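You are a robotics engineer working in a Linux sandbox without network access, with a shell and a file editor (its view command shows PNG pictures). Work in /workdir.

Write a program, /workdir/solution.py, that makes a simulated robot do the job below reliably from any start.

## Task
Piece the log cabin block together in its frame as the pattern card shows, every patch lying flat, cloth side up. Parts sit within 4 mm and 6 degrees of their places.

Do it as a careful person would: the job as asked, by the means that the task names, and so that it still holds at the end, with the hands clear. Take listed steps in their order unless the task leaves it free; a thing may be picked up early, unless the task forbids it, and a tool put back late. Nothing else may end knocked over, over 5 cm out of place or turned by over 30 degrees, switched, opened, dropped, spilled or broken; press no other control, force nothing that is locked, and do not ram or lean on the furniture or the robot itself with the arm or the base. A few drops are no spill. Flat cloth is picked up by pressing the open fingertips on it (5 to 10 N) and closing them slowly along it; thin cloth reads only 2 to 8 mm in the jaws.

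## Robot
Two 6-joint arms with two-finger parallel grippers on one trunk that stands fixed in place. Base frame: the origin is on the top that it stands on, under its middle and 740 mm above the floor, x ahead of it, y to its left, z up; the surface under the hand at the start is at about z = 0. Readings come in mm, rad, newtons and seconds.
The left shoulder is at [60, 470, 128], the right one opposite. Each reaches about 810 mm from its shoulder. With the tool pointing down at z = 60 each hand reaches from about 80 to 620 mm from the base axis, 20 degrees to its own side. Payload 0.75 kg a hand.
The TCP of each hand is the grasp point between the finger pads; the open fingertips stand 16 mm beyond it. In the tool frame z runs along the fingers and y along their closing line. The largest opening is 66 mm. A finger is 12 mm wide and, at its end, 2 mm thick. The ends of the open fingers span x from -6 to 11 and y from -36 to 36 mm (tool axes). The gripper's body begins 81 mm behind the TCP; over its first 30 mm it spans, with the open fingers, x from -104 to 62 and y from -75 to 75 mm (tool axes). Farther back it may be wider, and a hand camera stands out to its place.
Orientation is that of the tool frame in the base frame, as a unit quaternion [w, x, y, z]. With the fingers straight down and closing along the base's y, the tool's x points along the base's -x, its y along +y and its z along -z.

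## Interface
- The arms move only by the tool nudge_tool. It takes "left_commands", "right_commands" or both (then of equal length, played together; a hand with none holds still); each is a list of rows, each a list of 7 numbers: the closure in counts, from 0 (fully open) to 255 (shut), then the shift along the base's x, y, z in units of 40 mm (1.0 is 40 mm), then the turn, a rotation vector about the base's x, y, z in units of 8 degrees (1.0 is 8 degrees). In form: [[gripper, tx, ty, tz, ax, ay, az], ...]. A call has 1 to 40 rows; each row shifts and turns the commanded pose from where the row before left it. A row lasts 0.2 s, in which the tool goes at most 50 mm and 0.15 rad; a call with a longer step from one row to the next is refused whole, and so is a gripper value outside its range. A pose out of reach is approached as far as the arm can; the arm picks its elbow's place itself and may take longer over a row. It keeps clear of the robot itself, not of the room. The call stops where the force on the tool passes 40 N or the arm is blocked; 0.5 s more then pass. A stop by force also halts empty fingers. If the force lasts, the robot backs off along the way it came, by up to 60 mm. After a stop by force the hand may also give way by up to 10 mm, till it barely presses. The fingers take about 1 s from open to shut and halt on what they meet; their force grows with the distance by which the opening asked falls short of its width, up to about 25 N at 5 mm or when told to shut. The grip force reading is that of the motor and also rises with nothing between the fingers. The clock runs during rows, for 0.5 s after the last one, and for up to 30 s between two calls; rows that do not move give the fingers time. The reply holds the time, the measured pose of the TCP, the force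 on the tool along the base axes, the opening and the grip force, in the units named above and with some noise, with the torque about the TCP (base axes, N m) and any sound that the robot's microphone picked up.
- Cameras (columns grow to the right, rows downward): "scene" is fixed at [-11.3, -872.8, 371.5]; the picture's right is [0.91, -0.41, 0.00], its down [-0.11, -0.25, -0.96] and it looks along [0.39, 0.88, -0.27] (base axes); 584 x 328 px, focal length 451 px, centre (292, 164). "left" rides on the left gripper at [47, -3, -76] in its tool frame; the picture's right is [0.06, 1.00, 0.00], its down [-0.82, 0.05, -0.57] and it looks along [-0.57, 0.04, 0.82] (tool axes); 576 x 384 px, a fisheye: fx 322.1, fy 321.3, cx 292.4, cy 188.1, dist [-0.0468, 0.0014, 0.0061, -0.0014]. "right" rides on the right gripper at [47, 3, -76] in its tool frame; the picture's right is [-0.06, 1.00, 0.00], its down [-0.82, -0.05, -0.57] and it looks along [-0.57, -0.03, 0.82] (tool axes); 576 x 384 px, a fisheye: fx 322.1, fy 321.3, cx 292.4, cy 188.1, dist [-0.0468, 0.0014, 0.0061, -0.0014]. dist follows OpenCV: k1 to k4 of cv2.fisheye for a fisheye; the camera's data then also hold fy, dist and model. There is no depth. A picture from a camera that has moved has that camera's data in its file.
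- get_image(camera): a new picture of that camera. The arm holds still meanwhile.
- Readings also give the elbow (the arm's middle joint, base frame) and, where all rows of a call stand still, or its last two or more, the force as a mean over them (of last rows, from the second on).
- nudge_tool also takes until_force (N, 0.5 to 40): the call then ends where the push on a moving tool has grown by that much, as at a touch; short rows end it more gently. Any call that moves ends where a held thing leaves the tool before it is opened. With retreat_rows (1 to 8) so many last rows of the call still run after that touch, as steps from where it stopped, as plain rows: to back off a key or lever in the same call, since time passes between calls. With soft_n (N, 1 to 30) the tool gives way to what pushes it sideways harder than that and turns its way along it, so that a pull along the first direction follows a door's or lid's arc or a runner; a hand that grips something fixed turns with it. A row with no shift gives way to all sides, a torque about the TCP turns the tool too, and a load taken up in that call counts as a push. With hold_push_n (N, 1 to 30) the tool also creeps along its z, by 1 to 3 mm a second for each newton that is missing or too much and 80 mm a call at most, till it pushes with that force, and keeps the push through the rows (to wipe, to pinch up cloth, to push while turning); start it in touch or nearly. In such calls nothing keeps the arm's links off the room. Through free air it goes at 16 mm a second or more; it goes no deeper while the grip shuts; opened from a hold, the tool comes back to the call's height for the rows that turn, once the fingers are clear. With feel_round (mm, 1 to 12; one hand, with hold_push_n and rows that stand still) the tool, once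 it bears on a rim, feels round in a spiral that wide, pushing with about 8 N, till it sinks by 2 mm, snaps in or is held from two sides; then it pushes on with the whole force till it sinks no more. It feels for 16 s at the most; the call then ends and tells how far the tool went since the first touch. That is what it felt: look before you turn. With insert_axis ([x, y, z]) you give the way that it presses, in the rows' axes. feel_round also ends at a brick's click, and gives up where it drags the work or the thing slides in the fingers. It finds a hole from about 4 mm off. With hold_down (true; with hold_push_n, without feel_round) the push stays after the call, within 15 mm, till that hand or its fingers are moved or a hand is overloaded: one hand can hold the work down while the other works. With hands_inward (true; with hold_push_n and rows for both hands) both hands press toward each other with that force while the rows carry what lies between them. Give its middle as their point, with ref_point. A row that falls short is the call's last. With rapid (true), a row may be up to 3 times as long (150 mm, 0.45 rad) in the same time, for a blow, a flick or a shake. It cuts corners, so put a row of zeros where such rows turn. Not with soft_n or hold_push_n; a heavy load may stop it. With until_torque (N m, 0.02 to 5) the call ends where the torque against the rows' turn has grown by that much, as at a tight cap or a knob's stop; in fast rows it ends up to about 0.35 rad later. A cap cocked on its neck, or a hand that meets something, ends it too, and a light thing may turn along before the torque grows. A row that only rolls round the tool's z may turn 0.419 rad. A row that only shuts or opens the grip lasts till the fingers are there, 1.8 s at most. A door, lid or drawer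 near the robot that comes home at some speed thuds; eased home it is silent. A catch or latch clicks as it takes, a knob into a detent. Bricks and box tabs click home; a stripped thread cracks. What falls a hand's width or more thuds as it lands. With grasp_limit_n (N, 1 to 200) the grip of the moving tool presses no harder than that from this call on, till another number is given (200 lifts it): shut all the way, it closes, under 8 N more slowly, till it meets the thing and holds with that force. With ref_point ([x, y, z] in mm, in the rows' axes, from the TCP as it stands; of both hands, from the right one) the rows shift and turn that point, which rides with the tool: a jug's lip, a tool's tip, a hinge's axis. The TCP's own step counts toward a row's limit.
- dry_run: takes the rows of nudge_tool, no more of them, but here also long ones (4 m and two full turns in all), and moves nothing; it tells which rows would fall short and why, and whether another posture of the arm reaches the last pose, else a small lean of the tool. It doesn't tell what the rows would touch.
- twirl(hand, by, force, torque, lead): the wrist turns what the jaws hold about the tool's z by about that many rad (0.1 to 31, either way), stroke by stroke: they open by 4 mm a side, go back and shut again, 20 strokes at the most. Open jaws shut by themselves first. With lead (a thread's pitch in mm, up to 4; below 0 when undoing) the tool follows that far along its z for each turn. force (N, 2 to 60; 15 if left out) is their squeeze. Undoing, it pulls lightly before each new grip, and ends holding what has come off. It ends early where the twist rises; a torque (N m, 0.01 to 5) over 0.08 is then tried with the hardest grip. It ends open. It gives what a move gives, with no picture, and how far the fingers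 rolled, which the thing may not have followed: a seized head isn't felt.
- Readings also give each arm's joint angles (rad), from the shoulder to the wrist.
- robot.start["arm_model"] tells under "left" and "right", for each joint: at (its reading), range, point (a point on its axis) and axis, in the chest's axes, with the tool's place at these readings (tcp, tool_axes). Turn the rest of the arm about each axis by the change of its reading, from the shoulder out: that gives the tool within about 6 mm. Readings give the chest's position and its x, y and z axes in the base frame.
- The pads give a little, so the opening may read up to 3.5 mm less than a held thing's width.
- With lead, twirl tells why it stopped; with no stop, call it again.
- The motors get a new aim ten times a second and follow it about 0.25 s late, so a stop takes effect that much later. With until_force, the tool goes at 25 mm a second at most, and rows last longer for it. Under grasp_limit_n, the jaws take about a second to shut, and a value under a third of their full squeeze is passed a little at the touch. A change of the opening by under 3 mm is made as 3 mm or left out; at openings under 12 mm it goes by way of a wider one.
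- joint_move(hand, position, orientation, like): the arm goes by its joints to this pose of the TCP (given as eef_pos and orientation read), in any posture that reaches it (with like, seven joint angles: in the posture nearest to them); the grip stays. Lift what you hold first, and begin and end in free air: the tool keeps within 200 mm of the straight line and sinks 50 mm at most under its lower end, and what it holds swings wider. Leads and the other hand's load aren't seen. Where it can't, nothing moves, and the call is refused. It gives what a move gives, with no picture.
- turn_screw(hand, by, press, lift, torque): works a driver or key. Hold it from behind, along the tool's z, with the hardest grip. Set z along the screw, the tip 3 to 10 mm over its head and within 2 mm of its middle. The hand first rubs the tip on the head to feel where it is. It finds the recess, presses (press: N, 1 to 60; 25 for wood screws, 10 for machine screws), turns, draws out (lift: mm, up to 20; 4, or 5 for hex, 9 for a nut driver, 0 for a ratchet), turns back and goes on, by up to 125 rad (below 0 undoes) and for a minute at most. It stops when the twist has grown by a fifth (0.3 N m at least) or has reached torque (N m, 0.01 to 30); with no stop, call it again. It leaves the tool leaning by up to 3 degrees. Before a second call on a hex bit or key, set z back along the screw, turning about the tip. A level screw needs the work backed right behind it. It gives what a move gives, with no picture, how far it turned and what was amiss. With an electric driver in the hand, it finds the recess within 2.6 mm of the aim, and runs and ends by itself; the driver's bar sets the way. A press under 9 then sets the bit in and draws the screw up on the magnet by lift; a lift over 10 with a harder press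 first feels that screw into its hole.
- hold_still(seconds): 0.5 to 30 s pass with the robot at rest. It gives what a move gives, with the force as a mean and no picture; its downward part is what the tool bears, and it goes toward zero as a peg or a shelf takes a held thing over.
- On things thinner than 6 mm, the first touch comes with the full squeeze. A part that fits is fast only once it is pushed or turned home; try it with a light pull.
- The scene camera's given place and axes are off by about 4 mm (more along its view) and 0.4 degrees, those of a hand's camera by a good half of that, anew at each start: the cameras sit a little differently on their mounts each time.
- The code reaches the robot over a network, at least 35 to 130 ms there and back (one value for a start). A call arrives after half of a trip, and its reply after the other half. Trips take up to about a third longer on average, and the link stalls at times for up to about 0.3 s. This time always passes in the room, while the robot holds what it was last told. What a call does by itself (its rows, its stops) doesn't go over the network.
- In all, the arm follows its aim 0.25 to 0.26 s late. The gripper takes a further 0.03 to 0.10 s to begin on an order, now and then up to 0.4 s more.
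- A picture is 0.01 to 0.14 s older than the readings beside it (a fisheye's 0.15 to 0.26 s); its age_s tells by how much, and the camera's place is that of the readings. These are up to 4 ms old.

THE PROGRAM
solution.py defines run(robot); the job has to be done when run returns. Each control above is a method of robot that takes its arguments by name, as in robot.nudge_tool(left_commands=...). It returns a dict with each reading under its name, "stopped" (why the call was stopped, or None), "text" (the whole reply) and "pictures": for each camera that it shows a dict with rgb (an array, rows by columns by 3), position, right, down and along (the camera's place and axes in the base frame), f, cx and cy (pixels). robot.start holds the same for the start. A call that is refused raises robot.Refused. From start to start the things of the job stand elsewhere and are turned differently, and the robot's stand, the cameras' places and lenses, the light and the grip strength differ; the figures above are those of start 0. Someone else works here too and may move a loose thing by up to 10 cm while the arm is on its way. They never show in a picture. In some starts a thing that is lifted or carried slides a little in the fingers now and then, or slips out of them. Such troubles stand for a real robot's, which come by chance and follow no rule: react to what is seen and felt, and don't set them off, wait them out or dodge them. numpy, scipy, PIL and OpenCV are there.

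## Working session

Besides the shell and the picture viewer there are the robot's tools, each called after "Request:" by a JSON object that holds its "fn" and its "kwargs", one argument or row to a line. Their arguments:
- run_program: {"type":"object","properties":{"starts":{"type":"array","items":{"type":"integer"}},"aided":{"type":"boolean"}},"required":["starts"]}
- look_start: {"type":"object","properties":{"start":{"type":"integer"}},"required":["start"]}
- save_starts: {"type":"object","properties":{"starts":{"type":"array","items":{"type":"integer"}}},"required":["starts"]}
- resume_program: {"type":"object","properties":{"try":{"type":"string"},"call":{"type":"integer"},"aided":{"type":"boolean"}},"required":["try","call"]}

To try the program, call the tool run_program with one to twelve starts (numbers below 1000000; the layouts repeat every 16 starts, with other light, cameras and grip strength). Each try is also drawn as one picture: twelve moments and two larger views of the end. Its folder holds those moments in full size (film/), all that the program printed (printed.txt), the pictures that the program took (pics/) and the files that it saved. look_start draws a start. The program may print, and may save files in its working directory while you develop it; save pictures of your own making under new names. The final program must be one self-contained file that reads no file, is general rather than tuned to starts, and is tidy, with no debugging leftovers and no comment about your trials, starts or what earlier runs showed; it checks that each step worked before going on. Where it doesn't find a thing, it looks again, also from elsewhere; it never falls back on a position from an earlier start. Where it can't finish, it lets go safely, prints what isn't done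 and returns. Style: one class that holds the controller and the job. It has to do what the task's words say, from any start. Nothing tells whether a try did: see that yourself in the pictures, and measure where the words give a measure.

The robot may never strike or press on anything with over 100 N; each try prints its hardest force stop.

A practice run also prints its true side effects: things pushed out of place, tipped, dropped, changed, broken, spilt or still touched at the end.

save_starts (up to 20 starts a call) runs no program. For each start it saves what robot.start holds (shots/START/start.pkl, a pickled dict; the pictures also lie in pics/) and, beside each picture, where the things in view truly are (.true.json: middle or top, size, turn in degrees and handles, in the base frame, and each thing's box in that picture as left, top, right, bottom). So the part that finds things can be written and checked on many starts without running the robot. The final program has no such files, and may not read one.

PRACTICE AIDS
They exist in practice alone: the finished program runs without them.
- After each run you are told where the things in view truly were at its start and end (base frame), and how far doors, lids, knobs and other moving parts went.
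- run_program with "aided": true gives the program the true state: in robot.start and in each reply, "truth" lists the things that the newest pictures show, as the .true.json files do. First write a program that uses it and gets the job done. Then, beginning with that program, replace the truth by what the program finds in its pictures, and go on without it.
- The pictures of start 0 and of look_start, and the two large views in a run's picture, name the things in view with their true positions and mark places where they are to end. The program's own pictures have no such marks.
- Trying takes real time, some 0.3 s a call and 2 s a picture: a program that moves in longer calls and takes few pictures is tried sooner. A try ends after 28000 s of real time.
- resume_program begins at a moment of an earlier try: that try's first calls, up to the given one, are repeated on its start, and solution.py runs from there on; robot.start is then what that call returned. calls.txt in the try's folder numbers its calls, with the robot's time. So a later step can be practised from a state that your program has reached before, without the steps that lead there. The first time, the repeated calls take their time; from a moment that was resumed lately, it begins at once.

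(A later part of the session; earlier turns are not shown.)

```bash
cd /workdir; sed -n 620,1200p solution.py
```

```text
        count = max(count, int(np.abs(goal - arm.joints).max() / 0.08))
        self.follow(arm, np.linspace(arm.joints, goal, count + 1)[1:], learn)

    def settle(self, arm, pose, level=0.6, height=1.2, tries=6, learn=True):
        """Glide till the fingertips and what they hold are within these margins of the pose."""
        points = carry(arm.load.pose, corners(arm.load.half)) if arm.load else TIP[None]
        for attempt in range(tries + 1):
            miss = carry(pose, points) - carry(self.tool(arm), points)
            if np.abs(miss[:, :2]).max() < level and abs(miss[:, 2].mean()) < height:
                return True
            if attempt < tries:
                self.glide(arm, pose, learn)
        return False

    def land(self, arm, pose, level):
        """Settle at a pose from above; if something keeps the hand off it, that is Trouble."""
        if not (self.settle(arm, pose, level, 0.7, tries=3) or self.settle(arm, pose, 2 * level, 2.2, tries=2)):
            raise Trouble(f"the {arm.name} hand does not get down to {pose[0].round()}")

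    def rise(self, arm):
        """Lift the hand, and what it holds, clear of the patches."""
        tool = self.tool(arm)
        low = carry(tool, self.hull(arm, arm.opening))[:, 2].min()
        if low < CARRY_HEIGHT - 10:
            self.glide(arm, raised(tool, CARRY_HEIGHT - low), stray=150)

    def route(self, arm, goal):
        """A way to the goal's joints that is no lower than its ends, with a detour where room is short."""
        hull, ends = self.hull(arm, arm.opening), [self.tool(arm), tool_pose(arm, goal, arm.errors)]
        lows = [carry(end, hull)[:, 2].min() for end in ends]
        distance, angle = np.linalg.norm(twist_to(*ends).reshape(2, 3), axis=1)
        stride, angle = 22 if arm.load else 30, max(angle, np.abs(goal - arm.joints).max())
        swing = max(distance, stride * angle / 0.1, 1)
        needed = min(15, *(self.room(arm, end, arm.opening) - 2 for end in ends))
        for detour, bearing in [(0, 0), *itertools.product(range(30, 300, 30), np.radians((180, 90, -90, 0)))]:
            legs = np.cumsum([0, detour, swing, detour])
            count = 3 + int(legs[-1] / stride)
            speeds = np.minimum(np.minimum(np.arange(1, count + 1), np.arange(count, 0, -1)), 3)
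            path = []
            with suppress(Trouble):
                for gone in legs[-1] * np.cumsum(speeds)[:-1] / speeds.sum():
                    t, out = np.interp(gone, legs, (0, 0, 1, 1)), np.interp(gone, legs, (0, detour, detour, 0))
                    position, axes = tool_pose(arm, arm.joints + t * (goal - arm.joints), arm.errors)
                    low = carry((position, axes), hull)[:, 2].min()
                    position[2] += max(0, np.interp(t, (0, 1), lows) - low)
                    aside = about_z(bearing + np.arctan2(*(position - arm.shoulder)[1::-1]))[:, 0]
                    path.append(self.within_reach(arm, (position + out * aside, axes)))
                if all(self.room(arm, tool_pose(arm, joints, arm.errors), arm.opening) > needed for joints in path):
                    return path + [goal]
        raise Trouble(f"the {arm.name} arm finds no free way")

    def travel(self, arm, goal):
        """Swing to the goal's joints, high over the patches and clear of the card."""
        self.rise(arm)
        self.follow(arm, self.route(arm, goal))
        position = tool_pose(arm, goal, arm.errors)[0]
        if np.linalg.norm(self.tool(arm)[0] - position) > 20:
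            self.aim_afresh(arm)
            raise Trouble(f"the {arm.name} arm fell short of {position.round()}")

    def park(self, arm):
        """Fold the arm back on its own side, high over the table."""
        position = arm.shoulder + [240, 0, 130]
        if np.linalg.norm(self.tool(arm)[0] - position) > 40:
            self.travel(arm, self.within_reach(arm, (position, tool_axes(0, 0))))

    def take_turn(self, arm):
        """Make room for one arm to work."""
        for other in self.arms:
            if other is not arm:
                self.park(other)
        self.active = arm

    # ------------------------------------------------------------------ seeing

    def boxes(self, change=None):
        """The scene as coloured boxes, under a trial change of the filter's state."""
        def box(pose, half, colours, body=None, origin=None):
            upward = np.outer(pose[1][2], (-1, 1)).ravel()
            return SimpleNamespace(pose=pose, half=np.array(half), body=body, origin=origin, level=upward > 0.85,
                                   colours=colours * (SHADE + (1 - SHADE) * upward[:, None]))

        if change is None:
            change = np.zeros(len(self.doubt))
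        scene = [box((np.array([0, 0, -5.0]), np.eye(3)), (3000, 3000, 5), painted(TABLE_COLOUR))]
        if self.card is not None:
            scene.append(box(self.card, CARD_HALF, painted(PAPER_COLOUR)))
        if self.frame.pose is not None:
            frame = shifted(self.frame.pose, change[self.frame.index])
            for quarter in range(4):
                axes = about_z(quarter * np.pi / 2)
                rim = compose(frame, (axes @ [(INNER + OUTER) / 2, 0, THICK / 2], axes))
                half = np.array([(OUTER - INNER) / 2, OUTER, THICK / 2]) - BEVEL
                scene.append(box(rim, half, painted(RIM_COLOUR), self.frame, frame[0]))
            half = (INNER + 0.3, INNER + 0.3, FLOOR)
            scene.append(box(frame, half, painted(FLOOR_COLOUR), self.frame, frame[0]))
        for patch in self.patches:
            if patch.pose is not None:
                pose, arm = shifted(patch.pose, change[patch.index]), patch.holder
                if arm:
                    pose = compose(tool_pose(arm, arm.joints, arm.errors + change[arm.index]), pose)
                scene.append(box(pose, patch.half - patch.bevel, patch.colours, patch, pose[0]))
        return scene

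    def put(self, body, pose, doubt):
        """Give a body a fresh pose, with the spread of each of its six figures."""
        body.pose = pose
        self.doubt[body.index] = self.doubt[:, body.index] = 0
        self.loosen(body, doubt)

    def loosen(self, body, doubt):
        """Let a body shift and turn by this much more, along and about its own axes."""
        spread = np.kron(np.eye(2), body.pose[1]) * doubt
        self.doubt[body.index, body.index] += spread @ spread.T

    def pose_of(self, patch):
        return compose(self.tool(patch.holder), patch.pose) if patch.holder else patch.pose

    @staticmethod
    def forget(patch, place):
        """All that is known of a patch now is that it should lie near this place."""
        patch.hints, patch.pose = [SimpleNamespace(cost=0, place=place)], None
        if patch.holder:
            patch.holder.load = patch.holder = None

    def lose(self, patch, why):
        """Give up a patch's pose, and the step that needed it."""
        self.forget(patch, self.pose_of(patch)[0])
        raise Trouble(f"the {patch.name} patch {why}")

    def snap(self, arm):
        """A new picture from the arm's camera, with the fingers masked and the exposure."""
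        time.sleep(0.2)  # a picture is a little old when it comes, and is to show the arm at rest
        picture = self.robot.get_image(camera=arm.name)["pictures"][arm.name]
        self.refine_joints(arm, compose(camera_of(picture), invert(arm.mount)))
        # What was learnt for one posture alone fades as the arm moves away from it.
        kept = np.exp(-np.abs(arm.joints - arm.last_look).sum() / 0.8 - 0.02)
        local = slice(arm.index.start + LOCAL.start, arm.index.stop)
        arm.errors[LOCAL] *= kept
        self.doubt[local] *= kept
        self.doubt[:, local] *= kept
        self.doubt[local, local] += np.diag(ARM_DOUBT[LOCAL] ** 2 * (1 - kept ** 2))
        arm.last_look = arm.joints
        view = SimpleNamespace(arm=arm, lens=picture, joints=arm.joints, hidden=self.finger_mask(arm, arm.opening),
                               image=cv2.GaussianBlur(picture["rgb"].astype(np.float32), (0, 0), 0.6))
        pixels, camera = np.argwhere(view.hidden[::6, ::6] == 0)[:, ::-1] * 6.0, self.camera(view)
        due = render(camera[0], rays(picture, camera, pixels), self.boxes())
        near = due.distance < 1.8 * np.quantile(due.distance, 0.3)
        ratios = sample(view.image, pixels) / due.colours
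        view.table = np.median(ratios[near & due.level] if (near & due.level).any() else ratios, axis=0)
        return view

    @staticmethod
    def finger_mask(arm, opening):
        """Which pixels of the arm's camera show its own fingers, or lie outside the lens's circle."""
        lens = arm.lens
        rows, columns = np.indices(lens["rgb"].shape[:2])
        mask = (np.hypot(columns - lens["cx"], rows - lens["cy"]) > 335).astype(np.uint8)
        outline = np.linspace(FINGER, np.roll(FINGER, -1, 0), 8, axis=1).reshape(-1, 3)
        for side in (-1, 1):
            points = (outline + [0, opening / 2, 0]) * [1, side, 1]
            pixels = project(lens, shifted(arm.mount, arm.errors[MOUNT]), points)
            cv2.fillPoly(mask, [pixels.round().astype(np.int32)], 1)
        return cv2.dilate(mask, np.ones((11, 11), np.uint8))

    @staticmethod
    def camera(view):
        return camera_pose(view.arm, view.joints, view.arm.errors)

    def find_fingertips(self, view):
        """Learn from the open fingertips' outline how the camera sits on the hand."""
        arm, spans = view.arm, np.linspace(0.15, 0.85, 20)
        edges = TIP_EDGES[:, :1] + spans[:, None] * (TIP_EDGES[:, 1:] - TIP_EDGES[:, :1])
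        edges = edges.reshape(-1, 5, 3) + [0, arm.opening / 2, 0]
        points = np.concatenate([edges[:, ::-1], edges * [1, -1, 1]])
        due = np.array([np.tile(share * view.table, (len(points), 1)) for share in (0.2, 1)])
        mount, prior = np.zeros(6), np.diag(ARM_DOUBT[MOUNT] ** -2.0)
        for spread in (8, 5, 3, 2, 1.5, 1):
            camera = shifted(arm.mount, mount)
            pixels = project(view.lens, camera, points)
            offsets, likeness, _ = colour_steps(view.image, 0 * view.hidden, pixels, due,
                                                np.ones(due.shape[:2], bool), 20)
            miss, trust = nearest_steps(offsets, likeness, np.full(len(points), spread))
            slopes = -self.edge_slopes(view, camera, points[:, 2], normals_of(pixels), camera[0])
            weighted = slopes.T * trust / spread ** 2
            sureness = weighted @ slopes + prior
            mount += np.linalg.solve(sureness, weighted @ miss - prior @ mount)
        if trust.mean() < 0.6:
            return False
        index = slice(arm.index.start + MOUNT.start, arm.index.start + MOUNT.stop)
        arm.errors[MOUNT], self.doubt[index, index] = mount, np.linalg.inv(sureness)
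        return True

    @staticmethod
    def edge_slopes(view, camera, points, normals, origins):
        """How edge points move across their edges in the picture as their body shifts and turns."""
        steps = (project(view.lens, camera, points[:, None] + 0.01 * np.eye(3))
                 - project(view.lens, camera, points)[:, None])
        slopes = np.einsum("nic,nc->ni", steps, normals) / 0.01
        return np.c_[slopes, np.cross(points - origins, slopes)]

    def outline(self, view, camera, boxes):
        """The edge stretches in plain sight, with the colours due on their two sides."""
        drawn = [(i, *edge_stretches(tuple(box.half))) for i, box in enumerate(boxes) if box.body]
        owner = np.concatenate([np.full(len(edges), i) for i, _, edges in drawn])
        edge = np.concatenate([edges for _, _, edges in drawn])
        local = np.concatenate([stretches[:, 2] for _, stretches, _ in drawn])
        points = np.concatenate([carry(boxes[i].pose, stretches) for i, stretches, _ in drawn])
        pixels = project(view.lens, camera, points)
        distance = np.linalg.norm(points[:, 2] - camera[0], axis=1)
        clear = cast(camera[0], (points[:, 2] - camera[0]) / distance[:, None], boxes)[2] > distance - 0.5
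        sides = [render(camera[0], rays(view.lens, camera, pixels[:, 2] + side * normals_of(pixels)), boxes)
                 for side in (-1.5, 1.5)]
        due = np.minimum([side.colours * view.table for side in sides], 255)
        shaded = ~np.array([side.level for side in sides])
        contrast = np.linalg.norm(due[1] - due[0], axis=1)
        inside = ((pixels[:, 2] > 3) & (pixels[:, 2] < np.subtract(view.hidden.shape[::-1], 4))).all(1)
        keep = clear & inside & (contrast > 8) & (np.linalg.norm(pixels[:, 4] - pixels[:, 0], axis=1) > 3)
        return SimpleNamespace(owner=owner[keep], edge=edge[keep], local=local[keep], pixels=pixels[keep],
                               due=due[:, keep], shaded=shaded[:, keep],
                               contrast=contrast[keep], normals=normals_of(pixels[keep]))

    def predict(self, view, outline, change, arm_twists):
        """How far the stretches have moved under a change of state, and their slopes to it."""
        arm, boxes = view.arm, self.boxes(change)
        camera = camera_pose(arm, view.joints, arm.errors + change[arm.index])
        owners = [boxes[i] for i in outline.owner]
        points = np.array([carry(box.pose, local) for box, local in zip(owners, outline.local)])
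        moved = ((project(view.lens, camera, points) - outline.pixels[:, 2]) * outline.normals).sum(1)
        own = self.edge_slopes(view, camera, points, outline.normals, np.array([box.origin for box in owners]))
        slopes = np.zeros((len(points), len(change)))
        slopes[:, arm.index] = -np.c_[own[:, :3], np.cross(points - camera[0], own[:, :3])] @ arm_twists
        for i in np.unique(outline.owner):
            body, rows = boxes[i].body, outline.owner == i
            if body.holder:
                slopes[rows, arm.index] = 0
                own[rows] = own[rows] @ np.kron(np.eye(2), self.tool(body.holder)[1])
            slopes[rows, body.index] = own[rows]
        return moved, slopes, np.linalg.norm(own[:, :3], axis=1)

    def match(self, view, frame_guess=None):
        """Fit the scene's edges to a picture, from coarse to fine; nothing is kept yet."""
        arm, change, unit = view.arm, np.zeros(len(self.doubt)), np.eye(len(self.doubt))
        if frame_guess is not None:
            change[self.frame.index] = frame_guess
        arm_twists = twists(lambda errors: camera_pose(arm, view.joints, errors), arm.errors)
        for stage in itertools.count(0 if frame_guess is None else 1):
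            boxes, camera = self.boxes(change), camera_pose(arm, view.joints, arm.errors + change[arm.index])
            outline = self.outline(view, camera, boxes)
            if len(outline.owner) < 3:
                return SimpleNamespace(change=0 * change, doubt=self.doubt, support={}, share=0)
            _, slopes, scale = self.predict(view, outline, change, arm_twists)
            unsure = np.minimum(np.sqrt(((slopes @ self.doubt) * slopes).sum(1)), 24) * 0.55 ** stage
< truncated lines 254-347 >
...ces = np.dstack([camera[0][:2] + grid, np.full((SPAN, SPAN), height)])
        pixels = project(view.lens, camera, places)
        seen = sample(view.hidden, pixels, borderValue=1) == 0
        seen &= np.linalg.norm(grid, axis=-1) < min(1.4 * (camera[0][2] - height), GRAIN * SPAN / 2)
        return places, sample(cv2.GaussianBlur(view.image, (0, 0), 0.7), pixels), seen

    def sight_frame(self, view):
        """How well a square of dark bars stands out in a picture, and its pose."""
        places, colours, seen = self.overhead(view, THICK)
        beside, middle = round((OUTER - INNER) / GRAIN) + 3, round((OUTER + INNER) / 2 / GRAIN)
        sightings = []
        for yaw in np.radians(range(-45, 45, 3)):
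            light, score = turned(log_colour(colours).mean(-1), yaw), 0
            for across in np.eye(2, dtype=int):
                ridge = np.minimum(moved_by(light, *beside * across), moved_by(light, *-beside * across)) - light
                ridge = np.clip(ridge / 0.4, 0, 1) * turned(seen, yaw)
                bars = np.sqrt(np.abs(cv2.blur(ridge, tuple(np.where(across, 3, 2 * middle).tolist()))))
                score = score + (moved_by(bars, *middle * across) + moved_by(bars, *-middle * across)) / 4
            place = turned(places, yaw).reshape(-1, 3)[score.argmax()]
            sightings.append((score.max(), (place * [1.0, 1, 0], about_z(yaw))))
        return min(sightings, key=lambda sighting: -sighting[0])

    def on_bracket(self, places):
        near, far = np.sort(np.abs(carry(invert(self.frame.pose), places)[:, :2])).T
        return (near > BRACKET[0]) & (far > OUTER) & (far < BRACKET[1])

    def taken(self, view, places, colours):
        """From 0 to 1: how surely these places show a known thing, or have no room for a patch."""
        origin, boxes = self.camera(view)[0], self.boxes()
        due = render(origin, places - origin, boxes)
        standing = np.array([box.body is not None and box.pose[0][2] > FLOOR / 2 for box in boxes])[due.first]
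        known = standing * (1 - unlikeness(colours, due.colours * view.table))
        foot = np.min([np.hypot(*(places - arm.shoulder)[:, :2].T) for arm in self.arms], axis=0) < FOOT
        no_room = (due.distance < 1 + 12 / (origin[2] - places[:, 2])) | foot | (np.abs(places[:, 1]) > TABLE_REACH)
        return np.max([no_room, 0.5 * known, 0.3 * self.on_bracket(places)], axis=0)

    def sight_patches(self, view, patches, height, bias=None):
        """For each patch, how unlike its top the likeliest place at this height is, and the pose."""
        places, colours, seen = self.overhead(view, height - BEVEL[2])
        seen = cv2.erode(seen.astype(np.uint8), cv2.getStructuringElement(cv2.MORPH_ELLIPSE, (11, 11))) > 0
        flanks = [round((patch.half - patch.bevel)[1] / GRAIN) for patch in patches]
        wrong = np.zeros((len(patches), SPAN, SPAN), np.float32)
        if seen.any():
            taken = self.taken(view, places[seen], cv2.blur(colours, (6, 6))[seen])
            for i, (patch, flank) in enumerate(zip(patches, flanks)):
                inner = cv2.blur(colours, (2 * flank - 4,) * 2)[seen]
                wrong[i, seen] = 2 * np.maximum(unlikeness(inner, patch.colours[5] * view.table), taken)
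            wrong[:, seen] += bias(places[seen]) if bias else 0
        best = [(np.inf, None)] * len(patches)
        for yaw in np.radians(range(0, 180, 4)):
            image, visible, steps = turned(colours, yaw), turned(seen, yaw) > 0.99, []
            for band, across in (((9, 1), (0, 1)), ((1, 7), (1, 0))):
                mean = log_colour(cv2.blur(image, band))
                step = moved_by(mean, *across) - moved_by(mean, *np.negative(across))
                steps.append(np.sqrt(np.einsum("ijc,ijc->ij", step, step)))
            for i, (patch, flank) in enumerate(zip(patches, flanks)):
                due = float(np.clip(0.5 * np.linalg.norm(np.log(patch.colours[5])), 0.06, 0.12))
                side, end = (cv2.exp(step / -due) for step in steps)
                cells = turned(wrong[i], yaw) + 0.6 * (moved_by(side, 0, flank) + moved_by(side, 0, -flank))
                cells[~visible] = 1.5
                middles = range(5 - 5 * patch.cells, 5 * patch.cells, 10)
                cost = sum(moved_by(cells, middle) for middle in middles) / patch.cells
                for middle, outward in ((middles[0], -5), (middles[-1], 5)):
                    cost += moved_by(np.where(visible, 0.5 * moved_by(end, outward), 0.4), middle)
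                if cost.min() < best[i][0]:
                    x, y, _ = turned(places, yaw).reshape(-1, 3)[cost.argmin()]
                    best[i] = cost.min(), lying(patch, x, y, yaw, max(0, height - 2 * patch.half[2]))
        return best

    def sight_card(self, view, feet):
        """Among cards standing at these places (x, y, yaw), the one most like a log cabin block."""
        camera, image = self.camera(view), cv2.blur(view.image, (7, 7))
        across = np.add.outer(range(-3, 4), (-0.33, 0.33)).ravel()
        cells = lattice(across, across, 0)
        points = cells * DRAWING_CELL + np.r_[DRAWING_AT, 0]
        cards = [compose((np.array([x, y, 0]), about_z(yaw) @ about_y(-CARD_SLOPE)), (CARD_HALF * [1, 0, 0], np.eye(3)))
                 for x, y, yaw in feet]
        pixels = project(view.lens, camera, np.array([carry(card, points) for card in cards]))
        hidden = sample(view.hidden, pixels, borderValue=1) > 0
        costs = np.array([np.where(hidden, 0.6, sample(unlikeness(image, patch.cloth * view.table), pixels))
                          for patch in self.patches])
        best = SimpleNamespace(cost=np.inf)
        for quarter, sense in itertools.product(range(4), (-1, 1)):
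            slots = log_cabin(quarter, sense)
            covers = [(np.abs((cells * PITCH - [x, y, 0]) @ about_z(yaw)) < patch.half).all(1)
                      for (x, y, yaw), patch in zip(slots, self.patches)]
            fits = costs @ np.array(covers, np.float32).T
            twins = [np.flatnonzero([patch.cells == length for patch in self.patches]) for length in range(1, 8)]
            choices = [np.array([fits[order, :, twin].sum(0) for order in (twin, twin[::-1])]) for twin in twins]
            total = sum(choice.min(0) for choice in choices) / len(cells)
            i = total.argmin()
            if total[i] < best.cost:
                order = np.concatenate([twin[::1 - 2 * choice[:, i].argmin()] for twin, choice in zip(twins, choices)])
                best = SimpleNamespace(cost=total[i], foot=feet[i], card=cards[i], hidden=hidden[i].mean(),
                                       slots=[slots[k] for k in order])
        return best

    def find_frame(self, arm):
        """Look over the middle of the table till the frame shows."""
        for heading, (x, y) in itertools.product((-1.0, 0.7), ((350, 0), (350, 140), (350, -140), (220, 0))):
            score, pose = self.sight_frame(self.snap(self.face([arm], np.array([x, y, 0]), 380, heading, 0.3)))
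            if score > 0.55:
                return self.put(self.frame, pose, (40, 40, 0.1, 0.001, 0.001, 0.2))
        raise Trouble("the frame is not found")

    def first_fit(self, arm, heading):
        """Fit an arm's errors to one view of the frame, which is known only roughly; returns that view."""
        view = self.snap(self.face([arm], self.frame.pose[0], 380, heading, 0.3))
        if not self.find_fingertips(view):
            raise Trouble(f"the {arm.name} camera does not make out the fingertips")
        guess = twist_to(self.frame.pose, self.sight_frame(view)[1])
        guess[5] = wrap(guess[5], np.pi / 2)
        fits = [self.match(view, guess + offset) for offset in lattice((0, -14, 14), (0, -14, 14), 0, 0, 0, 0)]
        best = max(fits, key=lambda fit: fit.share)
        if best.share < 0.6:
            raise Trouble(f"the {arm.name} camera's picture does not fit the frame")
        self.keep(best)
        return view

    def calibrate(self, arm):
        """Learn the arm's errors from views all round the frame; returns the table's colour in its camera."""
        side, is_first = np.sign(arm.shoulder[1]), self.frame.pose is None
        for start in (-1.0, -0.3, -1.7, 1.2):
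            with reported():
                arm.errors = AS_READ.copy()
                self.doubt[arm.index] = self.doubt[:, arm.index] = 0
                self.doubt[arm.index, arm.index] = np.diag(ARM_DOUBT ** 2)
                if is_first:
                    self.find_frame(arm)
                view = self.first_fit(arm, side * start)
                fits = [self.look(self.face([arm], self.frame.pose[0], 300, side * heading, slant), share=0.65)
                        for heading, slant in ((0.7, 0.3), (-2.6, 0.4), (2.1, 0.0))]
                if fits.count(None) < 2:
                    return view.table
        raise Trouble(f"the {arm.name} arm's errors could not be learnt")

    def read_card(self, arm, table):
        """Find the pattern card behind the frame, and read each patch's slot from its drawing."""
        def best_card(point, feet):
            view = self.snap(self.face([arm], point, 430, 0, 0.9))
            view.table = table
            foot = self.sight_card(view, feet).foot
            near = lattice(range(-12, 13, 3), range(-12, 13, 3), np.radians(range(-6, 7, 2)))
            return self.sight_card(view, foot + near)

        for ahead, aside in itertools.product((300, 220), (0, 150, -150)):
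            x, y, _ = self.frame.pose[0] + [ahead, aside, 0]
            feet = [x, y, 0] + lattice(range(-220, 60, 12), range(-220, 220, 12), np.radians(range(-24, 25, 8)))
            with reported():
                best = best_card(np.array([x, y + DRAWING_AT[1], 100]), feet)
                if best.cost < 0.55 and best.hidden > 0.03:
                    best = best_card(carry(best.card, np.r_[DRAWING_AT, 0]), feet)
                if best.cost < 0.35 and best.hidden < 0.2:
                    self.card = best.card
                    for patch, slot in zip(self.patches, best.slots):
                        patch.slot = slot
                    return
        raise Trouble("the pattern card is not found")

    @staticmethod
    def freedom(patch):
        """How a patch that has fallen or been pushed may be off, in its own axes."""
        return np.array([3, 3, 4, 0.2, 5 / patch.half[0], min(0.15, 3 / patch.half[0])])

    def scan(self, point):
        """Look at a point; take up the patches that show plainly, and note the others' likely places."""
        missing = [patch for patch in reversed(self.patches) if patch.pose is None]
        if not missing:
            return
        view = self.snap(self.face(self.arms, point, 380))
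        for patch, (cost, pose) in zip(missing, self.sight_patches(view, missing, THICK)):
            patch.hints.append(SimpleNamespace(cost=cost, place=pose[0]))
            if cost < 0.3 and self.heights(pose[0][None], patch)[0] < THICK / 2:
                self.put(patch, pose, 3 * RESTING)
        fit = self.match(view)
        mistaken = [patch for patch in missing if patch.pose is not None and not self.confirms(fit, patch)]
        for patch in mistaken:
            patch.pose = None
        self.keep(self.match(view) if mistaken else fit)

    def guesses(self, view, patch, point, ruled_out=()):
        """For each way up, the likeliest first: how unlike the patch the best place near a point is, and the pose."""
        def bias(places):
            cost = np.hypot(*(places - point)[:, :2].T) / 500
            for pose in ruled_out:
                cost += (np.abs(carry(invert(pose), places))[:, :2] < (patch.half[0] + 5, 12)).all(1)
            return cost

        def afloat(form, pose):
            spine = carry(pose, lattice(np.linspace(-1, 1, 15), 0, 0) * form.half)
            under = self.heights(spine, patch, pose[0][2])
            return abs(pose[0][2] - form.half[2] - max(under[7], (under[:7].max() + under[8:].max()) / 2))

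        forms = [SimpleNamespace(cells=patch.cells, **shape(patch, up)) for up in ("cloth", "side", "wood")]
        sightings = [self.sight_patches(view, forms, base + THICK, bias) for base in (0, FLOOR, 17, FLOOR + THICK)]
        guesses = [min((SimpleNamespace(cost=cost + 0.04 * max(0, afloat(form, pose) - 3), up=form.up, pose=pose)
                        for cost, pose in options), key=by_cost) for form, *options in zip(forms, *sightings)]
        return sorted(guesses, key=by_cost)

    def evidence(self, view, patch):
        """For each face of a patch in sight, how much better its pixels are explained with the patch than without."""
        camera, boxes = self.camera(view), self.boxes()
        ends = project(view.lens, camera, carry(patch.pose, corners(patch.half)))
        pixels = np.argwhere(view.hidden[::2, ::2] == 0)[:, ::-1] * 2.0
        pixels = pixels[((pixels > ends.min(0)) & (pixels < ends.max(0))).all(1)]
        if not len(pixels):
            return []
        directions, seen = rays(view.lens, camera, pixels), sample(view.image, pixels)
        there, gone = (render(camera[0], directions, scene)
                       for scene in (boxes, [box for box in boxes if box.body is not patch]))
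        gain = unlikeness(seen, gone.colours * view.table) - unlikeness(seen, there.colours * view.table)
        faces = [gain[(there.distance < gone.distance) & (there.face == face)] for face in range(6)]
        return [(face.mean(), min(len(face) / 40, 1)) for face in faces if len(face)]

    def try_out(self, patch, up, pose, views):
        """Fit a patch with this face up to several views: what speaks against it there, and its pose."""
        vars(patch).update(shape(patch, up))
        self.put(patch, pose, self.freedom(patch))
        shares = []
        for view in views:
            fit = self.match(view)
            patch.pose = shifted(patch.pose, fit.change[patch.index])
            self.doubt[patch.index, patch.index] = fit.doubt[patch.index, patch.index]
            shares += [share for share in fit.support.get(patch.name, []) if share is not None]
        bottom = carry(patch.pose, lattice(np.linspace(-1, 1, 9), (-1, 0, 1), -1) * (patch.half - [4, 4, 0]))
        gaps = bottom[:, 2] - self.heights(bottom, patch, patch.pose[0][2])
        gains, weights = np.transpose([(0, 0.5)] + [face for view in views for face in self.evidence(view, patch)])
        cost = (RARITY[up] + 1 - sum(shares) / max(len(shares), 6) - 0.5 * np.average(gains, weights=weights)
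                + 0.04 * min(np.maximum(-gaps - 2, 0).mean(), 8) + 0.01 * max(gaps.min() - 3, 0)
                + 0.4 * np.mean([self.print_belies(view, patch) for view in views])
                + 0.15 * (up == "side" and patch.pose[1][:, 0] @ patch.roll_axis < 0))
        pose, patch.pose = patch.pose, None
        return SimpleNamespace(cost=cost, up=up, pose=pose)

    def trials(self, patch, point, views):
```

```bash
cd /workdir; sed -n 1200,1767p solution.py
```

```text
    def trials(self, patch, point, views):
        """Try a patch in its slot and wherever the views suggest; on its side it may face either way, and lean."""
        def alike(a, b):
            return (a.up == b.up and np.allclose(a.pose[0], b.pose[0], atol=4)
                    and abs(wrap(yaw_of(a.pose[1]) - yaw_of(b.pose[1]), np.pi)) < 0.05)

        yield self.try_out(patch, "cloth", self.slot_pose(patch), views)
        tried, top = [], np.array([0, 0, WIDTH / 2])
        for i, view in enumerate(views):
            guesses = self.guesses(view, patch, point)
            for guess in guesses + self.guesses(view, patch, point, [guesses[0].pose]):
                if guess.cost < 1.4 and not any(alike(guess, other) for other in tried):
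                    tried.append(guess)
                    for roll, spin in lattice((0, -0.7, 0.7), (0, np.pi)) if guess.up == "side" else [(0, 0)]:
                        axes = about_z(spin) @ turn([roll, 0, 0])
                        pose = compose(guess.pose, (top - axes @ top, axes))
                        yield self.try_out(patch, guess.up, pose, views[i:] + views[:i])

    def identify(self, patch, point, veer, limit):
        """Look at a place from three sides, and take up the trial that these views bear out best."""
        views = [self.snap(self.face(self.arms, point, 220 + patch.half[0], veer + step, 0.35))
                 for step in (-2.1, 0, 2.1)]
        best = SimpleNamespace(cost=np.inf)
        for trial in self.trials(patch, point, views):
            best = min(best, trial, key=by_cost)
            if best.up == "cloth" and best.cost < 0.15:
                break
        if best.cost < limit:
            vars(patch).update(shape(patch, best.up), roll_axis=np.zeros(3))
            self.put(patch, best.pose, 0)
            with reported():
                self.measure(patch)
        return patch.pose is not None

    def find(self, patch):
        """Search for a patch where it was or seemed to be, then all over the table; then again, less strictly."""
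        hints = sorted(patch.hints, key=by_cost)[:2]
        for veer, gate, limit in ((0.0, 1.0, 0.45), (1.0, 1.3, 0.56)):
            for hint in hints:
                if self.identify(patch, hint.place, veer, limit):
                    return
            for station in STATIONS:
                view = self.snap(self.face(self.arms, station, 380, 2 * veer or None))
                guess = self.guesses(view, patch, station)[0]
                if guess.cost < gate and self.identify(patch, guess.pose[0], veer, limit):
                    return
        patch.hints, patch.tries = hints, patch.tries + 8
        raise Trouble(f"the {patch.name} patch is not found")

    def flat_pose(self, patch):
        """The patch's pose if it lies flat on what is under its middle, else None."""
        position, axes = patch.pose
        flat = lying(patch, *position[:2], yaw_of(axes), self.heights(position[None], patch, position[2])[0])
        lifts = (carry(patch.pose, corners(patch.half)) - carry(flat, corners(patch.half)))[:, 2]
        return flat if lifts.min() > -8 and (lifts.max() < 4.5 or lifts.mean() < 1.5) else None

    @staticmethod
    def rim_of(patch):
        """Points round a patch's top, with a margin."""
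        return carry(patch.pose, lattice(np.linspace(-1, 1, 5), (-1, 1), 1) * (patch.half + [6, 6, 0]))

    def flatten(self, patch, flat):
        """Tell the filter that a patch has the height and the tilt of this flat pose."""
        rows = np.arange(len(self.doubt))[patch.index][2:5]
        gain = self.doubt[:, rows] @ np.linalg.inv(self.doubt[np.ix_(rows, rows)] + np.diag(RESTING[2:5] ** 2))
        self.keep(SimpleNamespace(change=gain @ twist_to(patch.pose, flat)[2:5],
                                  doubt=self.doubt - gain @ self.doubt[rows]))

    def measure(self, patch):
        """Look at a patch from where the hand is and from other sides, to learn how it lies."""
        self.loosen(patch, self.freedom(patch))
        self.look(self.active, patch)
        heading, found = heading_of(self.tool(self.active)), 0
        for step in (2.3, -2.3, 0):
            arm = self.face(self.arms, self.rim_of(patch), 150 + 1.3 * patch.half[0], heading + step, 0.45)
            if self.look(arm, patch):
                flat, found = self.flat_pose(patch), found + 1
                if flat is not None:
                    self.flatten(patch, flat)
                if flat is not None or found == 2:
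                    patch.unsure = False
                    return
        self.lose(patch, "is not where it should be")

    # ---------------------------------------------------------------- planning

    def heights(self, points, without, level=np.inf):
        """The height of whatever lies at these places, but for one patch and what lies above its level."""
        above = np.r_[points[:, :2].mean(0), 1e5]
        directions = np.c_[points[:, :2], np.full(len(points), THICK)] - above
        directions /= np.linalg.norm(directions, axis=1, keepdims=True)
        boxes = [box for box in self.boxes() if box.body is not without and box.pose[0][2] < level + 5]
        heights = above[2] + directions[:, 2] * cast(above, directions, boxes)[2]
        return heights + BEVEL[2] * (heights > FLOOR + 2)

    def finger_room(self, pose, opening, patch):
        """How far the hand, from shut on a patch to this opening, keeps above everything else."""
        section = [(y, TIP[2]) for y in np.linspace(patch.half[1] + 0.5, opening / 2 + 3, 6)]
        section += [(opening / 2 + 3 + up / 2, TIP[2] - up) for up in (8, 16, 32)]
        points = [(x, y, z) for x in (-5, 0, 4, 8, 13) for y, z in section]
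        points += [(x, opening / 2 + 30, -52) for x in (-28, 0, 28)]
        points = carry(pose, np.vstack([points, np.multiply(points, (1, -1, 1)), HAND_BODY]))
        return (points[:, 2] - self.heights(points, patch)).min()

    @staticmethod
    def holds(patch):
        """Ways to hold a patch: their cost, the opening and the tool's pose in the patch's axes."""
        alongs = [along for along in (0, -12, 12, -24, 24) if abs(along) < patch.half[0] - 12]
        grips = ((0, 19, GRIP_DEPTH), (1.5, 8, GRIP_DEPTH), (4, 8, GRIP_DEPTH - 3))
        for lean, along, (cost, play, depth) in itertools.product(np.radians(range(-25, 26, 5)), alongs, grips):
            axes = tool_axes(0, lean)
            tip = np.array([along, 0, patch.half[2] - depth + 2 * abs(np.sin(lean))])
            yield SimpleNamespace(cost=cost + (lean / 0.26) ** 2 + (along / 15) ** 2,
                                  opening=2 * patch.half[1] + play, pose=(tip - axes @ TIP, axes))

    def effort(self, arm, patch, pose, hold, opening=None):
        """The strain of holding a patch so at a pose; with an opening, the fingers need room for it."""
        tool = compose(pose, hold.pose)
        strain = self.strain(arm, tool, opening or FULL_OPENING)
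        return np.inf if strain < np.inf and opening and self.finger_room(tool, opening, patch) < 1 else strain

    def stance(self, arm, patch, pose, hold, taking):
        """The least effort among a patch's look-alike turns at a pose, and that turn."""
        spins = np.arange(0, 2 * np.pi - 0.1, np.pi / 2 if patch.half[0] == patch.half[1] else np.pi)
        return min((self.effort(arm, patch, spun(pose, spin), hold, taking and hold.opening), spin) for spin in spins)

    def can_take(self, patch, pose):
        """Whether a hand gets its fingers round a patch at this pose, in an ordinary way."""
        return any(self.stance(arm, patch, pose, hold, True)[0] < np.inf
                   for arm in self.arms for hold in self.holds(patch) if hold.cost < 2.5)

    def cheapest(self, arm, patch, start, goals):
        """For each goal, the arm's cheapest way to move the patch there from the start."""
        takes = [(hold, *self.stance(arm, patch, start, hold, start is patch.pose)) for hold in self.holds(patch)]
        takes.sort(key=lambda take: take[0].cost + take[1])
        for goal in goals:
            best = SimpleNamespace(cost=np.inf)
            for hold, strain, spin in takes:
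                if hold.cost + strain >= best.cost or np.linalg.norm(goal[0] - arm.shoulder) > 700:
                    break
                end_strain, end_spin = self.stance(arm, patch, goal, hold, False)
                if hold.cost + strain + end_strain < best.cost:
                    best = SimpleNamespace(cost=hold.cost + strain + end_strain, arm=arm, hold=hold, spin=spin,
                                           goal=spun(goal, end_spin), finish=self.lay)
            yield best

    def surroundings(self, patch, pose):
        """The heights under a patch at this pose and round it, as far as the fingers need room."""
        grid = lattice(np.linspace(-1, 1, 4 + 2 * patch.cells), np.linspace(-1, 1, 5), 0)
        points = carry(pose, grid * (patch.half + [7, 17, 0]))
        return np.maximum(self.heights(points, patch), FLOOR * self.on_bracket(points))

    def free_spots(self, patch, poses):
        """The poses among these at which the patch can be put down, on the table or the frame's floor."""
        for pose in poses:
            heights = self.surroundings(patch, pose)
            if np.ptp(heights) < 1 and heights.max() < FLOOR + 1:
                yield raised(pose, heights.mean())

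    def shared_spots(self, patch):
        """Free spots between the two arms."""
        grid = lattice(range(-14, 12), range(-20, 21), range(0, 180, 45)) * [PITCH / 2, PITCH / 2, np.radians(1)]
        poses = [compose(self.frame.pose, lying(patch, *spot)) for spot in grid]
        return list(self.free_spots(patch, [pose for pose in poses if abs(pose[0][1]) < 140]))

    def slot_pose(self, patch):
        return compose(self.frame.pose, lying(patch, *patch.slot, FLOOR))

    def plan(self, patch):
        """A patch's next move: to its slot, or first to where the other arm can take it; or None."""
        slot = self.slot_pose(patch)
        moves = [next(self.cheapest(arm, patch, patch.pose, [slot])) for arm in self.arms]
        if min(move.cost for move in moves) > 3:
            spots = self.shared_spots(patch)
            onward = np.min([[move.cost for move in self.cheapest(arm, patch, slot, spots)]
                             for arm in self.arms], axis=0)
            for arm in self.arms:
                for move, rest in zip(self.cheapest(arm, patch, patch.pose, spots), onward):
                    move.cost, move.finish = move.cost + rest + 3, self.set_down
                    moves.append(move)
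        best = min(moves, key=by_cost)
        return best if best.cost < np.inf else None

    @staticmethod
    def drawn_back(tilted, distance):
        """A tilted patch's pose, moved level by this distance toward the hand that holds it."""
        return tilted[0] + distance * tilted[1][:, 2] * [1, 1, 0] / np.sin(ROLL), tilted[1]

    def plan_roll(self, patch):
        """The move that stands a patch on an edge, its side at +y turning to the top; or None."""
        tilt = turn([ROLL, 0, 0])
        edge = (np.array([0, 0, np.abs(tilt[2]) @ patch.half - patch.half[2]]), tilt)
        best = SimpleNamespace(cost=np.inf)
        for arm in self.arms:
            grid = lattice(range(250, 501, 50), arm.shoulder[1] * np.linspace(0.4, 1.2, 7), AROUND)
            goals = [compose(spot, edge) for spot in self.free_spots(patch, [lying(patch, *spot) for spot in grid])]
            for spin in (0, np.pi):
                start = spun(patch.pose, spin)
                take, hold = min(((hold.cost + self.effort(arm, patch, start, hold, hold.opening), hold)
                                  for hold in self.holds(patch)), key=lambda option: option[0])
                for goal in goals:
                    cost = take + np.linalg.norm(goal[0] - patch.pose[0]) / 300
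                    if cost < best.cost:
                        cost += max(self.effort(arm, patch, spun(pose, spin), hold, 2 * patch.half[1] + 2)
                                    for pose in (goal, self.drawn_back(goal, 24)))
                    if cost < best.cost:
                        best = SimpleNamespace(cost=cost, arm=arm, hold=hold, spin=spin, goal=spun(goal, spin),
                                               finish=self.roll_over)
        return best if best.cost < np.inf else None

    def plan_drag(self, points, shift):
        """The easiest way to press on one of these points of a patch's top and draw it along by a shift."""
        options = []
        for arm, point, yaw, lean in itertools.product(self.arms, points, AROUND, np.radians(range(-20, 21, 10))):
            slip = 0.7 if lean else 0.15  # only upright fingers bear on their pads
            stroke, axes = shift * min(1 / (1 - slip), WIDTH / np.hypot(*shift)), tool_axes(yaw, lean)
            pose = point - np.r_[slip * stroke / 2, 0] - axes @ TIP, axes
            cost = (self.strain(arm, pose, 0) + 8 * slip + (lean / 0.26) ** 2 + np.linalg.norm(point - points[0]) / 40
                    + (arm is not self.active) + 0.2 * abs(wrap(yaw - heading_of(self.tool(arm)), 2 * np.pi)))
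            options.append(SimpleNamespace(cost=cost, arm=arm, pose=pose, stroke=stroke, shift=(1 - slip) * stroke))
        return min(options, key=by_cost)

    def in_frame(self, pose):
        return compose(invert(self.frame.pose), pose)

    def outward(self, patch):
        """The step by which a patch is to lie outside its slot, to leave room for those to come inside it."""
        if all(self.seated(other) for other in self.patches if other.cells < patch.cells or other.cells == 1):
            return np.zeros(2)
        place, half = np.array(patch.slot[:2]), np.abs(about_z(patch.slot[2]) @ patch.half)[:2]
        rounds = np.round(np.abs(place) / PITCH).astype(int)
        return np.sign(place) * np.take(OUTWARD, rounds) * (half < PITCH / 2)

    def squared(self, patch, place, axes):
        """The pose of a patch at this place on the frame's floor, square with the frame and nearest to these axes."""
        yaw = np.pi / 2 * round((yaw_of(axes) - yaw_of(self.frame.pose[1])) / (np.pi / 2))
        return compose(self.frame.pose, lying(patch, *place, yaw, FLOOR))

    def way_in(self, patch, axes):
        """Where a patch goes down between its neighbours, and where it is then to lie."""
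        place = np.array(patch.slot[:2])
        half = np.abs(about_z(patch.slot[2]) @ patch.half)[:2]
        low, high = half - INNER, INNER - half
        for other in self.patches:
            if other is not patch and other.pose is not None:
                points = carry(self.in_frame(other.pose), corners(other.half))[:, :2]
                first, last = points.min(0), points.max(0)
                for axis, across in ((0, 1), (1, 0)):
                    if max(first[across] - place[across], place[across] - last[across]) < half[across] - 6:
                        if first[axis] + last[axis] < 2 * place[axis]:
< truncated lines 251-257 >
..., low + gap, high - gap), place - stray, place + stray)
            poses.append(self.squared(patch, spot, axes))
        return poses

    def misplacement(self, patch):
        """How far a patch is shifted (in the frame's axes) and turned from its slot."""
        position, axes = self.in_frame(patch.pose)
        period = np.pi / 2 if patch.cells == 1 else np.pi
        return position[:2] - patch.slot[:2], abs(wrap(yaw_of(axes) - patch.slot[2], period))

    def seated(self, patch):
        """Whether a patch is known to lie flat in its slot."""
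        if patch.pose is None or patch.unsure or patch.holder or patch.up != "cloth":
            return False
        (shift, angle), flat = self.misplacement(patch), self.flat_pose(patch)
        return flat is not None and flat[0][2] < THICK + 1 and np.hypot(*shift) < 3.5 and angle < np.radians(4.5)

    def neat(self, patch):
        """Whether a seated patch may be left alone: it lies well, and leaves room for those to come inside it."""
        (shift, angle), outward = self.misplacement(patch), self.outward(patch)
        wanted = np.hypot(*outward)
        lack = wanted - shift @ outward / wanted + angle * patch.half[0] if wanted else 0
        is_last = patch.cells == 1 or any(self.seated(other) for other in self.patches if other.cells < patch.cells)
        return patch.drags > 3 or np.hypot(*shift) < 2.8 and (lack < 1.7 or is_last or patch.drags > 1)

    # ---------------------------------------------------------------- handling

    def pick(self, patch, move):
        """Look at a patch closely, bring the fingers down round it and take it."""
        arm = move.arm

        def grip_pose(above):
            return compose(spun(patch.pose, move.spin), raised(move.hold.pose, above))

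        def check(doubt):
            self.loosen(patch, doubt * RESTING)
            if not self.look(arm, patch):
                self.lose(patch, "is not where it was")

        patch.balks += 1
        self.face([arm], patch.pose[0], 160 + patch.half[0], heading_of(grip_pose(0)), 0.5)
        check(2.0)
        self.set_opening(arm, move.hold.opening)
        self.travel(arm, self.within_reach(arm, grip_pose(GRIP_DEPTH + 20)))
        check(0.7)
        margin = min(3, move.hold.opening / 2 - patch.half[1] - 2)
        self.settle(arm, grip_pose(GRIP_DEPTH + 6), 0.7 * margin, 3, tries=3)
        patch.unsure = True
        self.land(arm, grip_pose(0), 1.5)
        self.set_opening(arm, 0)
        opening = arm.opening
        if abs(opening - 2 * patch.half[1] + 1.5) > 4:
            self.set_opening(arm, max(opening + 6, move.hold.opening))
            self.lose(patch, f"measures {opening} mm between the fingers")
        position, axes = compose(invert(self.tool(arm)), spun(patch.pose, move.spin))
        position[1] = 0
        self.put(patch, (position, about_y(np.arctan2(-axes[2, 0], axes[0, 0]))), (1, 0.6, 0.5, 0.02, 0.02, 0.015))
        patch.holder, patch.balks, arm.load = arm, 0, patch

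    def watch(self, patch, doubt):
        """Measure how a patch sits in the fingers; it may have slid."""
        view, fits = self.snap(patch.holder), []
        for wider in (doubt, 4, 9):
            self.loosen(patch, wider * HELD)
            fits.append(self.match(view))
            if self.confirms(fits[-1], patch):
                return self.keep(fits[-1])
        if not self.confirms(fits[0], patch, ends=patch.cells == 1, least=0.35):
            raise Trouble(f"the {patch.name} patch is not seen in the fingers")
        return self.keep(fits[0])

    @staticmethod
    def holding(patch, pose, lift):
        """The tool's pose that has the held patch so high over a pose."""
        return compose(raised(pose, lift), invert(patch.pose))

    def bring_over(self, patch, pose):
        """Carry the held patch to above a pose."""
        lift = CARRY_HEIGHT - carry(pose, corners(patch.half))[:, 2].min()
        self.travel(patch.holder, self.within_reach(patch.holder, self.holding(patch, pose, lift)))

    def let_go(self, patch):
        """Open the fingers a little and draw them up."""
        arm, (position, axes) = patch.holder, self.pose_of(patch)
        patch.holder = arm.load = None
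        self.put(patch, lying(patch, *position[:2], yaw_of(axes), self.heights(position[None], patch)[0]), RESTING)
        self.set_opening(arm, 2 * patch.half[1] + 7)
        self.glide(arm, raised(self.tool(arm), 14))
        arm.grip = 0
        self.rise(arm)

    def set_down(self, patch, pose):
        """Put the held patch down at a free spot."""
        self.bring_over(patch, pose)
        self.settle(patch.holder, self.holding(patch, pose, 12), 3, 3, tries=2)
        self.settle(patch.holder, self.holding(patch, pose, 1.5), 3, 1.5, tries=2)
        self.let_go(patch)

    def roll_over(self, patch, pose):
        """Stand the held patch on its edge; as the hand draws back, the upper finger pushes it over."""
        arm = patch.holder
        self.bring_over(patch, pose)
        self.watch(patch, 2.0)
        self.settle(arm, self.holding(patch, pose, 8), 3, 2, tries=3)
        self.land(arm, self.holding(patch, pose, 0), 3)
        steps = [self.holding(patch, self.drawn_back(pose, distance), -3) for distance in (0, 11, 24)]
        self.glide(arm, steps[0], learn=False)
        patch.roll_axis = np.cross([0, 0, 1], pose[1][:, 2])
        self.forget(patch, self.drawn_back(pose, 10)[0])
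        self.set_opening(arm, 2 * patch.half[1] + 3)
        for step in steps[1:]:
            self.glide(arm, step, learn=False)
        self.rise(arm)

    def lay(self, patch, goal):
        """Let the held patch into its slot: a long one with one end first, up to the wall there."""
        arm, slide = patch.holder, 2.5 * (patch.cells > 2)
        entry, rest = self.way_in(patch, goal[1])

        def tipped(end, along, lift, rise=0.0):
            pivot, axes = patch.half * [end, 0, -1], about_y(end * rise / (2 * patch.half[0]))
            return self.holding(patch, compose(entry, (pivot - axes @ pivot + [end * along, 0, 0], axes)), lift)

        end = min((1, -1), key=lambda end: self.strain(arm, tipped(end, 0, 0, THICK), WIDTH, 0))
        self.bring_over(patch, entry)
        for doubt, margin in ((2.0, 1.5), (0.8, 0.7)):
            self.watch(patch, doubt)
            entry, rest = self.way_in(patch, goal[1])
            self.settle(arm, tipped(end, -slide, THICK + 4), margin, 2, tries=5)
        lift = max(1.2, 1.5 - self.finger_room(self.holding(patch, rest, 0), WIDTH + 7, patch))
        if slide:
            for along, rise in ((-slide, THICK + 3 - lift), (slide, THICK + 3 - lift), (slide, 0)):
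                self.glide(arm, tipped(end, along, lift, rise), learn=False)
        else:
            self.settle(arm, tipped(end, 0, lift), 2.5, 2, tries=2)
        self.settle(arm, self.holding(patch, rest, lift), 0.7, 1.2, tries=4)
        self.let_go(patch)
        for other in self.patches:
            other.waiting = False
            if self.seated(other):
                self.loosen(other, 0.5 * RESTING / [1, 1, 5, 1, 1, other.cells])

    def stroke(self, arm, pose, stroke):
        """From just above a pose, press the fingertips down, draw them along level and lift them."""
        depth = np.clip(PRESS * softness(arm, arm.joints), 1.5, 8)
        for deeper in (0, 1.5, 3):
            self.glide(arm, raised(pose, -depth - deeper), learn=False)
            if arm.force[2] > PRESS:
                break
        pressed, lead = self.tool(arm), np.zeros(2)
        for _ in range(6):
            rest = stroke - (carry(self.tool(arm), TIP) - carry(pressed, TIP))[:2]
            if rest @ stroke < 0.3 * np.hypot(*stroke):
                break
            lead += rest
            self.glide(arm, shifted(pressed, np.r_[lead, -depth, 0, 0, 0]), learn=False)
        self.glide(arm, raised(self.tool(arm), 12), learn=False)

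    def drag(self, patch, points, shift):
        """Draw a patch along under the shut fingertips, which press on one of these points."""
        move, patch.balks = self.plan_drag(points, shift), 0
        if move.cost == np.inf:
            raise Trouble(f"no hand reaches the {patch.name} patch")
        arm = move.arm
        self.take_turn(arm)
        self.rise(arm)
        self.set_opening(arm, 0)
        self.travel(arm, self.within_reach(arm, raised(move.pose, 35)))
        self.look(arm)
        patch.unsure, patch.drags = True, patch.drags + 1
        self.land(arm, raised(move.pose, 5), 1.5)
        self.stroke(arm, move.pose, move.stroke)
        patch.pose = shifted(patch.pose, np.r_[move.shift, 0, 0, 0, 0])
        self.rise(arm)

    @staticmethod
    def press_points(patch):
        """The middle of a patch's top and a point toward each end, in its own axes."""
        return lattice(np.array([0, -0.7, 0.7]) * (patch.half[0] - 13), 0, patch.half[2])

    def ease_in(self, patch):
        """Draw a patch that lies a little off, or is caught on an edge, into its slot."""
        points = self.press_points(patch)
        tops, axes = carry(patch.pose, points), patch.pose[1]
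        if self.flat_pose(patch) is None:
            shift = (carry(self.way_in(patch, axes)[1], points) - tops)[0, :2]
            return self.drag(patch, tops[:1], shift + 2.5 * axes[:2, 2] / np.hypot(*axes[:2, 2]))
        shifts = (carry(self.squared(patch, patch.slot[:2] + self.outward(patch), axes), points) - tops)[:, :2]
        worst = np.argmax(np.hypot(*shifts.T) + [1, 0, 0])
        self.drag(patch, tops[[worst]], shifts[worst])

    def ease_out(self, patch):
        """Draw a patch that the fingers cannot get round toward a place where they can."""
        def drawback(shift):
            poses = [shifted(patch.pose, np.r_[steps * shift, 0, 0, 0, 0]) for steps in (1, 2.5)]
            far = min(np.linalg.norm(poses[0][0] - arm.shoulder * [1, 0.7, 0] - [260, 0, 0]) for arm in self.arms)
            barred = sum(not self.can_take(patch, pose) for pose in poses)
            return self.surroundings(patch, poses[0]).sum() + far + 100 * barred

        shift = min((20 * about_z(angle)[:2, 0] for angle in AROUND), key=drawback)
        self.drag(patch, carry(patch.pose, self.press_points(patch)), shift)

    # ----------------------------------------------------------------- the job

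    def put_aside(self, patch):
        """Put a held patch down at a free spot, or failing that where it is."""
        arm, hold = patch.holder, SimpleNamespace(pose=invert(patch.pose))
        spots = [(*self.stance(arm, patch, spot, hold, False), spot) for spot in self.shared_spots(patch)]
        strain, spin, spot = min(spots, key=lambda option: option[0], default=(np.inf, 0, None))
        if strain < np.inf:
            with reported():
                self.set_down(patch, spun(spot, spin))
        if patch.holder:
            position, axes = self.pose_of(patch)
            base = self.surroundings(patch, (position, axes)).max()
            self.set_down(patch, lying(patch, *position[:2], yaw_of(axes), base))

    def free_hands(self):
        """After a trouble: put down what is still held, and lift the fingers clear."""
        for arm in self.arms:
            if arm.load:
                self.put_aside(arm.load)
            self.rise(arm)

    def advance(self, patch):
        """Take the next step that brings a patch nearer to lying in its slot."""
        if patch.pose is None:
            self.find(patch)
        elif not patch.unsure:
            shift, angle = self.misplacement(patch)
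            near = np.hypot(*shift) < 10 and angle < 0.2 and patch.pose[0][2] < FLOOR + THICK + 5
            if patch.up != "cloth":
                near, move = False, self.plan_roll(patch)
            else:
                move = None if near and (self.flat_pose(patch) or patch.tries % 2) else self.plan(patch)
            if move is None and not (near or patch.waiting) and self.can_take(patch, patch.pose):
                patch.waiting = True
            elif move is None or patch.balks > 1:
                (self.ease_in if near else self.ease_out)(patch)
            else:
                self.pick(patch, move)
                move.finish(patch, move.goal)
        if patch.unsure and patch.pose is not None:
            self.measure(patch)

    def urgency(self, patch):
        """A lost patch comes first, then one that lies on others; one that waits for room comes last."""
        return np.inf if patch.pose is None else max(self.pose_of(patch)[0][2], 22) * (not patch.waiting)

    def sew(self):
        """Work on the patches from the outermost inward, till none is left."""
        while True:
            todo = [patch for patch in reversed(self.patches)
                    if patch.tries < 24 and not (self.seated(patch) and self.neat(patch))]
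            if not todo:
                return
            patch = max(todo, key=self.urgency)
            patch.tries += 1
            with reported():
                self.free_hands()
                self.advance(patch)

    def inspect(self):
        """Look the block over from two sides; a patch that shows in neither view is in doubt."""
        laid, fits = [patch for patch in self.patches if self.seated(patch)], []
        for patch in laid:
            self.loosen(patch, RESTING)
        for heading in (0.8, -0.8):
            fits.append(self.look(self.face(self.arms, self.frame.pose[0] + [0, 0, THICK], 300, heading, 0.3)))
        for patch in laid:
            patch.unsure = not any(fit and self.confirms(fit, patch) for fit in fits)
        return all(self.seated(patch) and self.neat(patch) for patch in laid)

    def survey(self):
        """Learn the arms' errors, read the card and find the frame and every patch."""
        left, right = self.arms
        self.read_card(left, self.calibrate(left))
        self.calibrate(right)
        for station in STATIONS:
            with reported():
                self.scan(station)
        for patch in reversed(self.patches):
            if patch.pose is None:
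                with reported():
                    self.find(patch)

    def withdraw(self):
        """Let go, fold both arms back, and say what is not done."""
        for _ in range(2):
            with reported():
                self.free_hands()
        for arm in self.arms:
            with reported():
                self.park(arm)
        undone = [patch.name for patch in self.patches if not self.seated(patch)]
        print("Not in place: " + ", ".join(undone) if undone else "The block is pieced together.")

    def run(self):
        """Do the job; however it ends, the hands are left empty and clear of the work."""
        try:
            with reported():
                self.survey()
                for _ in range(3):
                    self.sew()
                    if self.inspect():
                        break
        finally:
            self.withdraw()


def run(robot):
    Quilter(robot).run()
```

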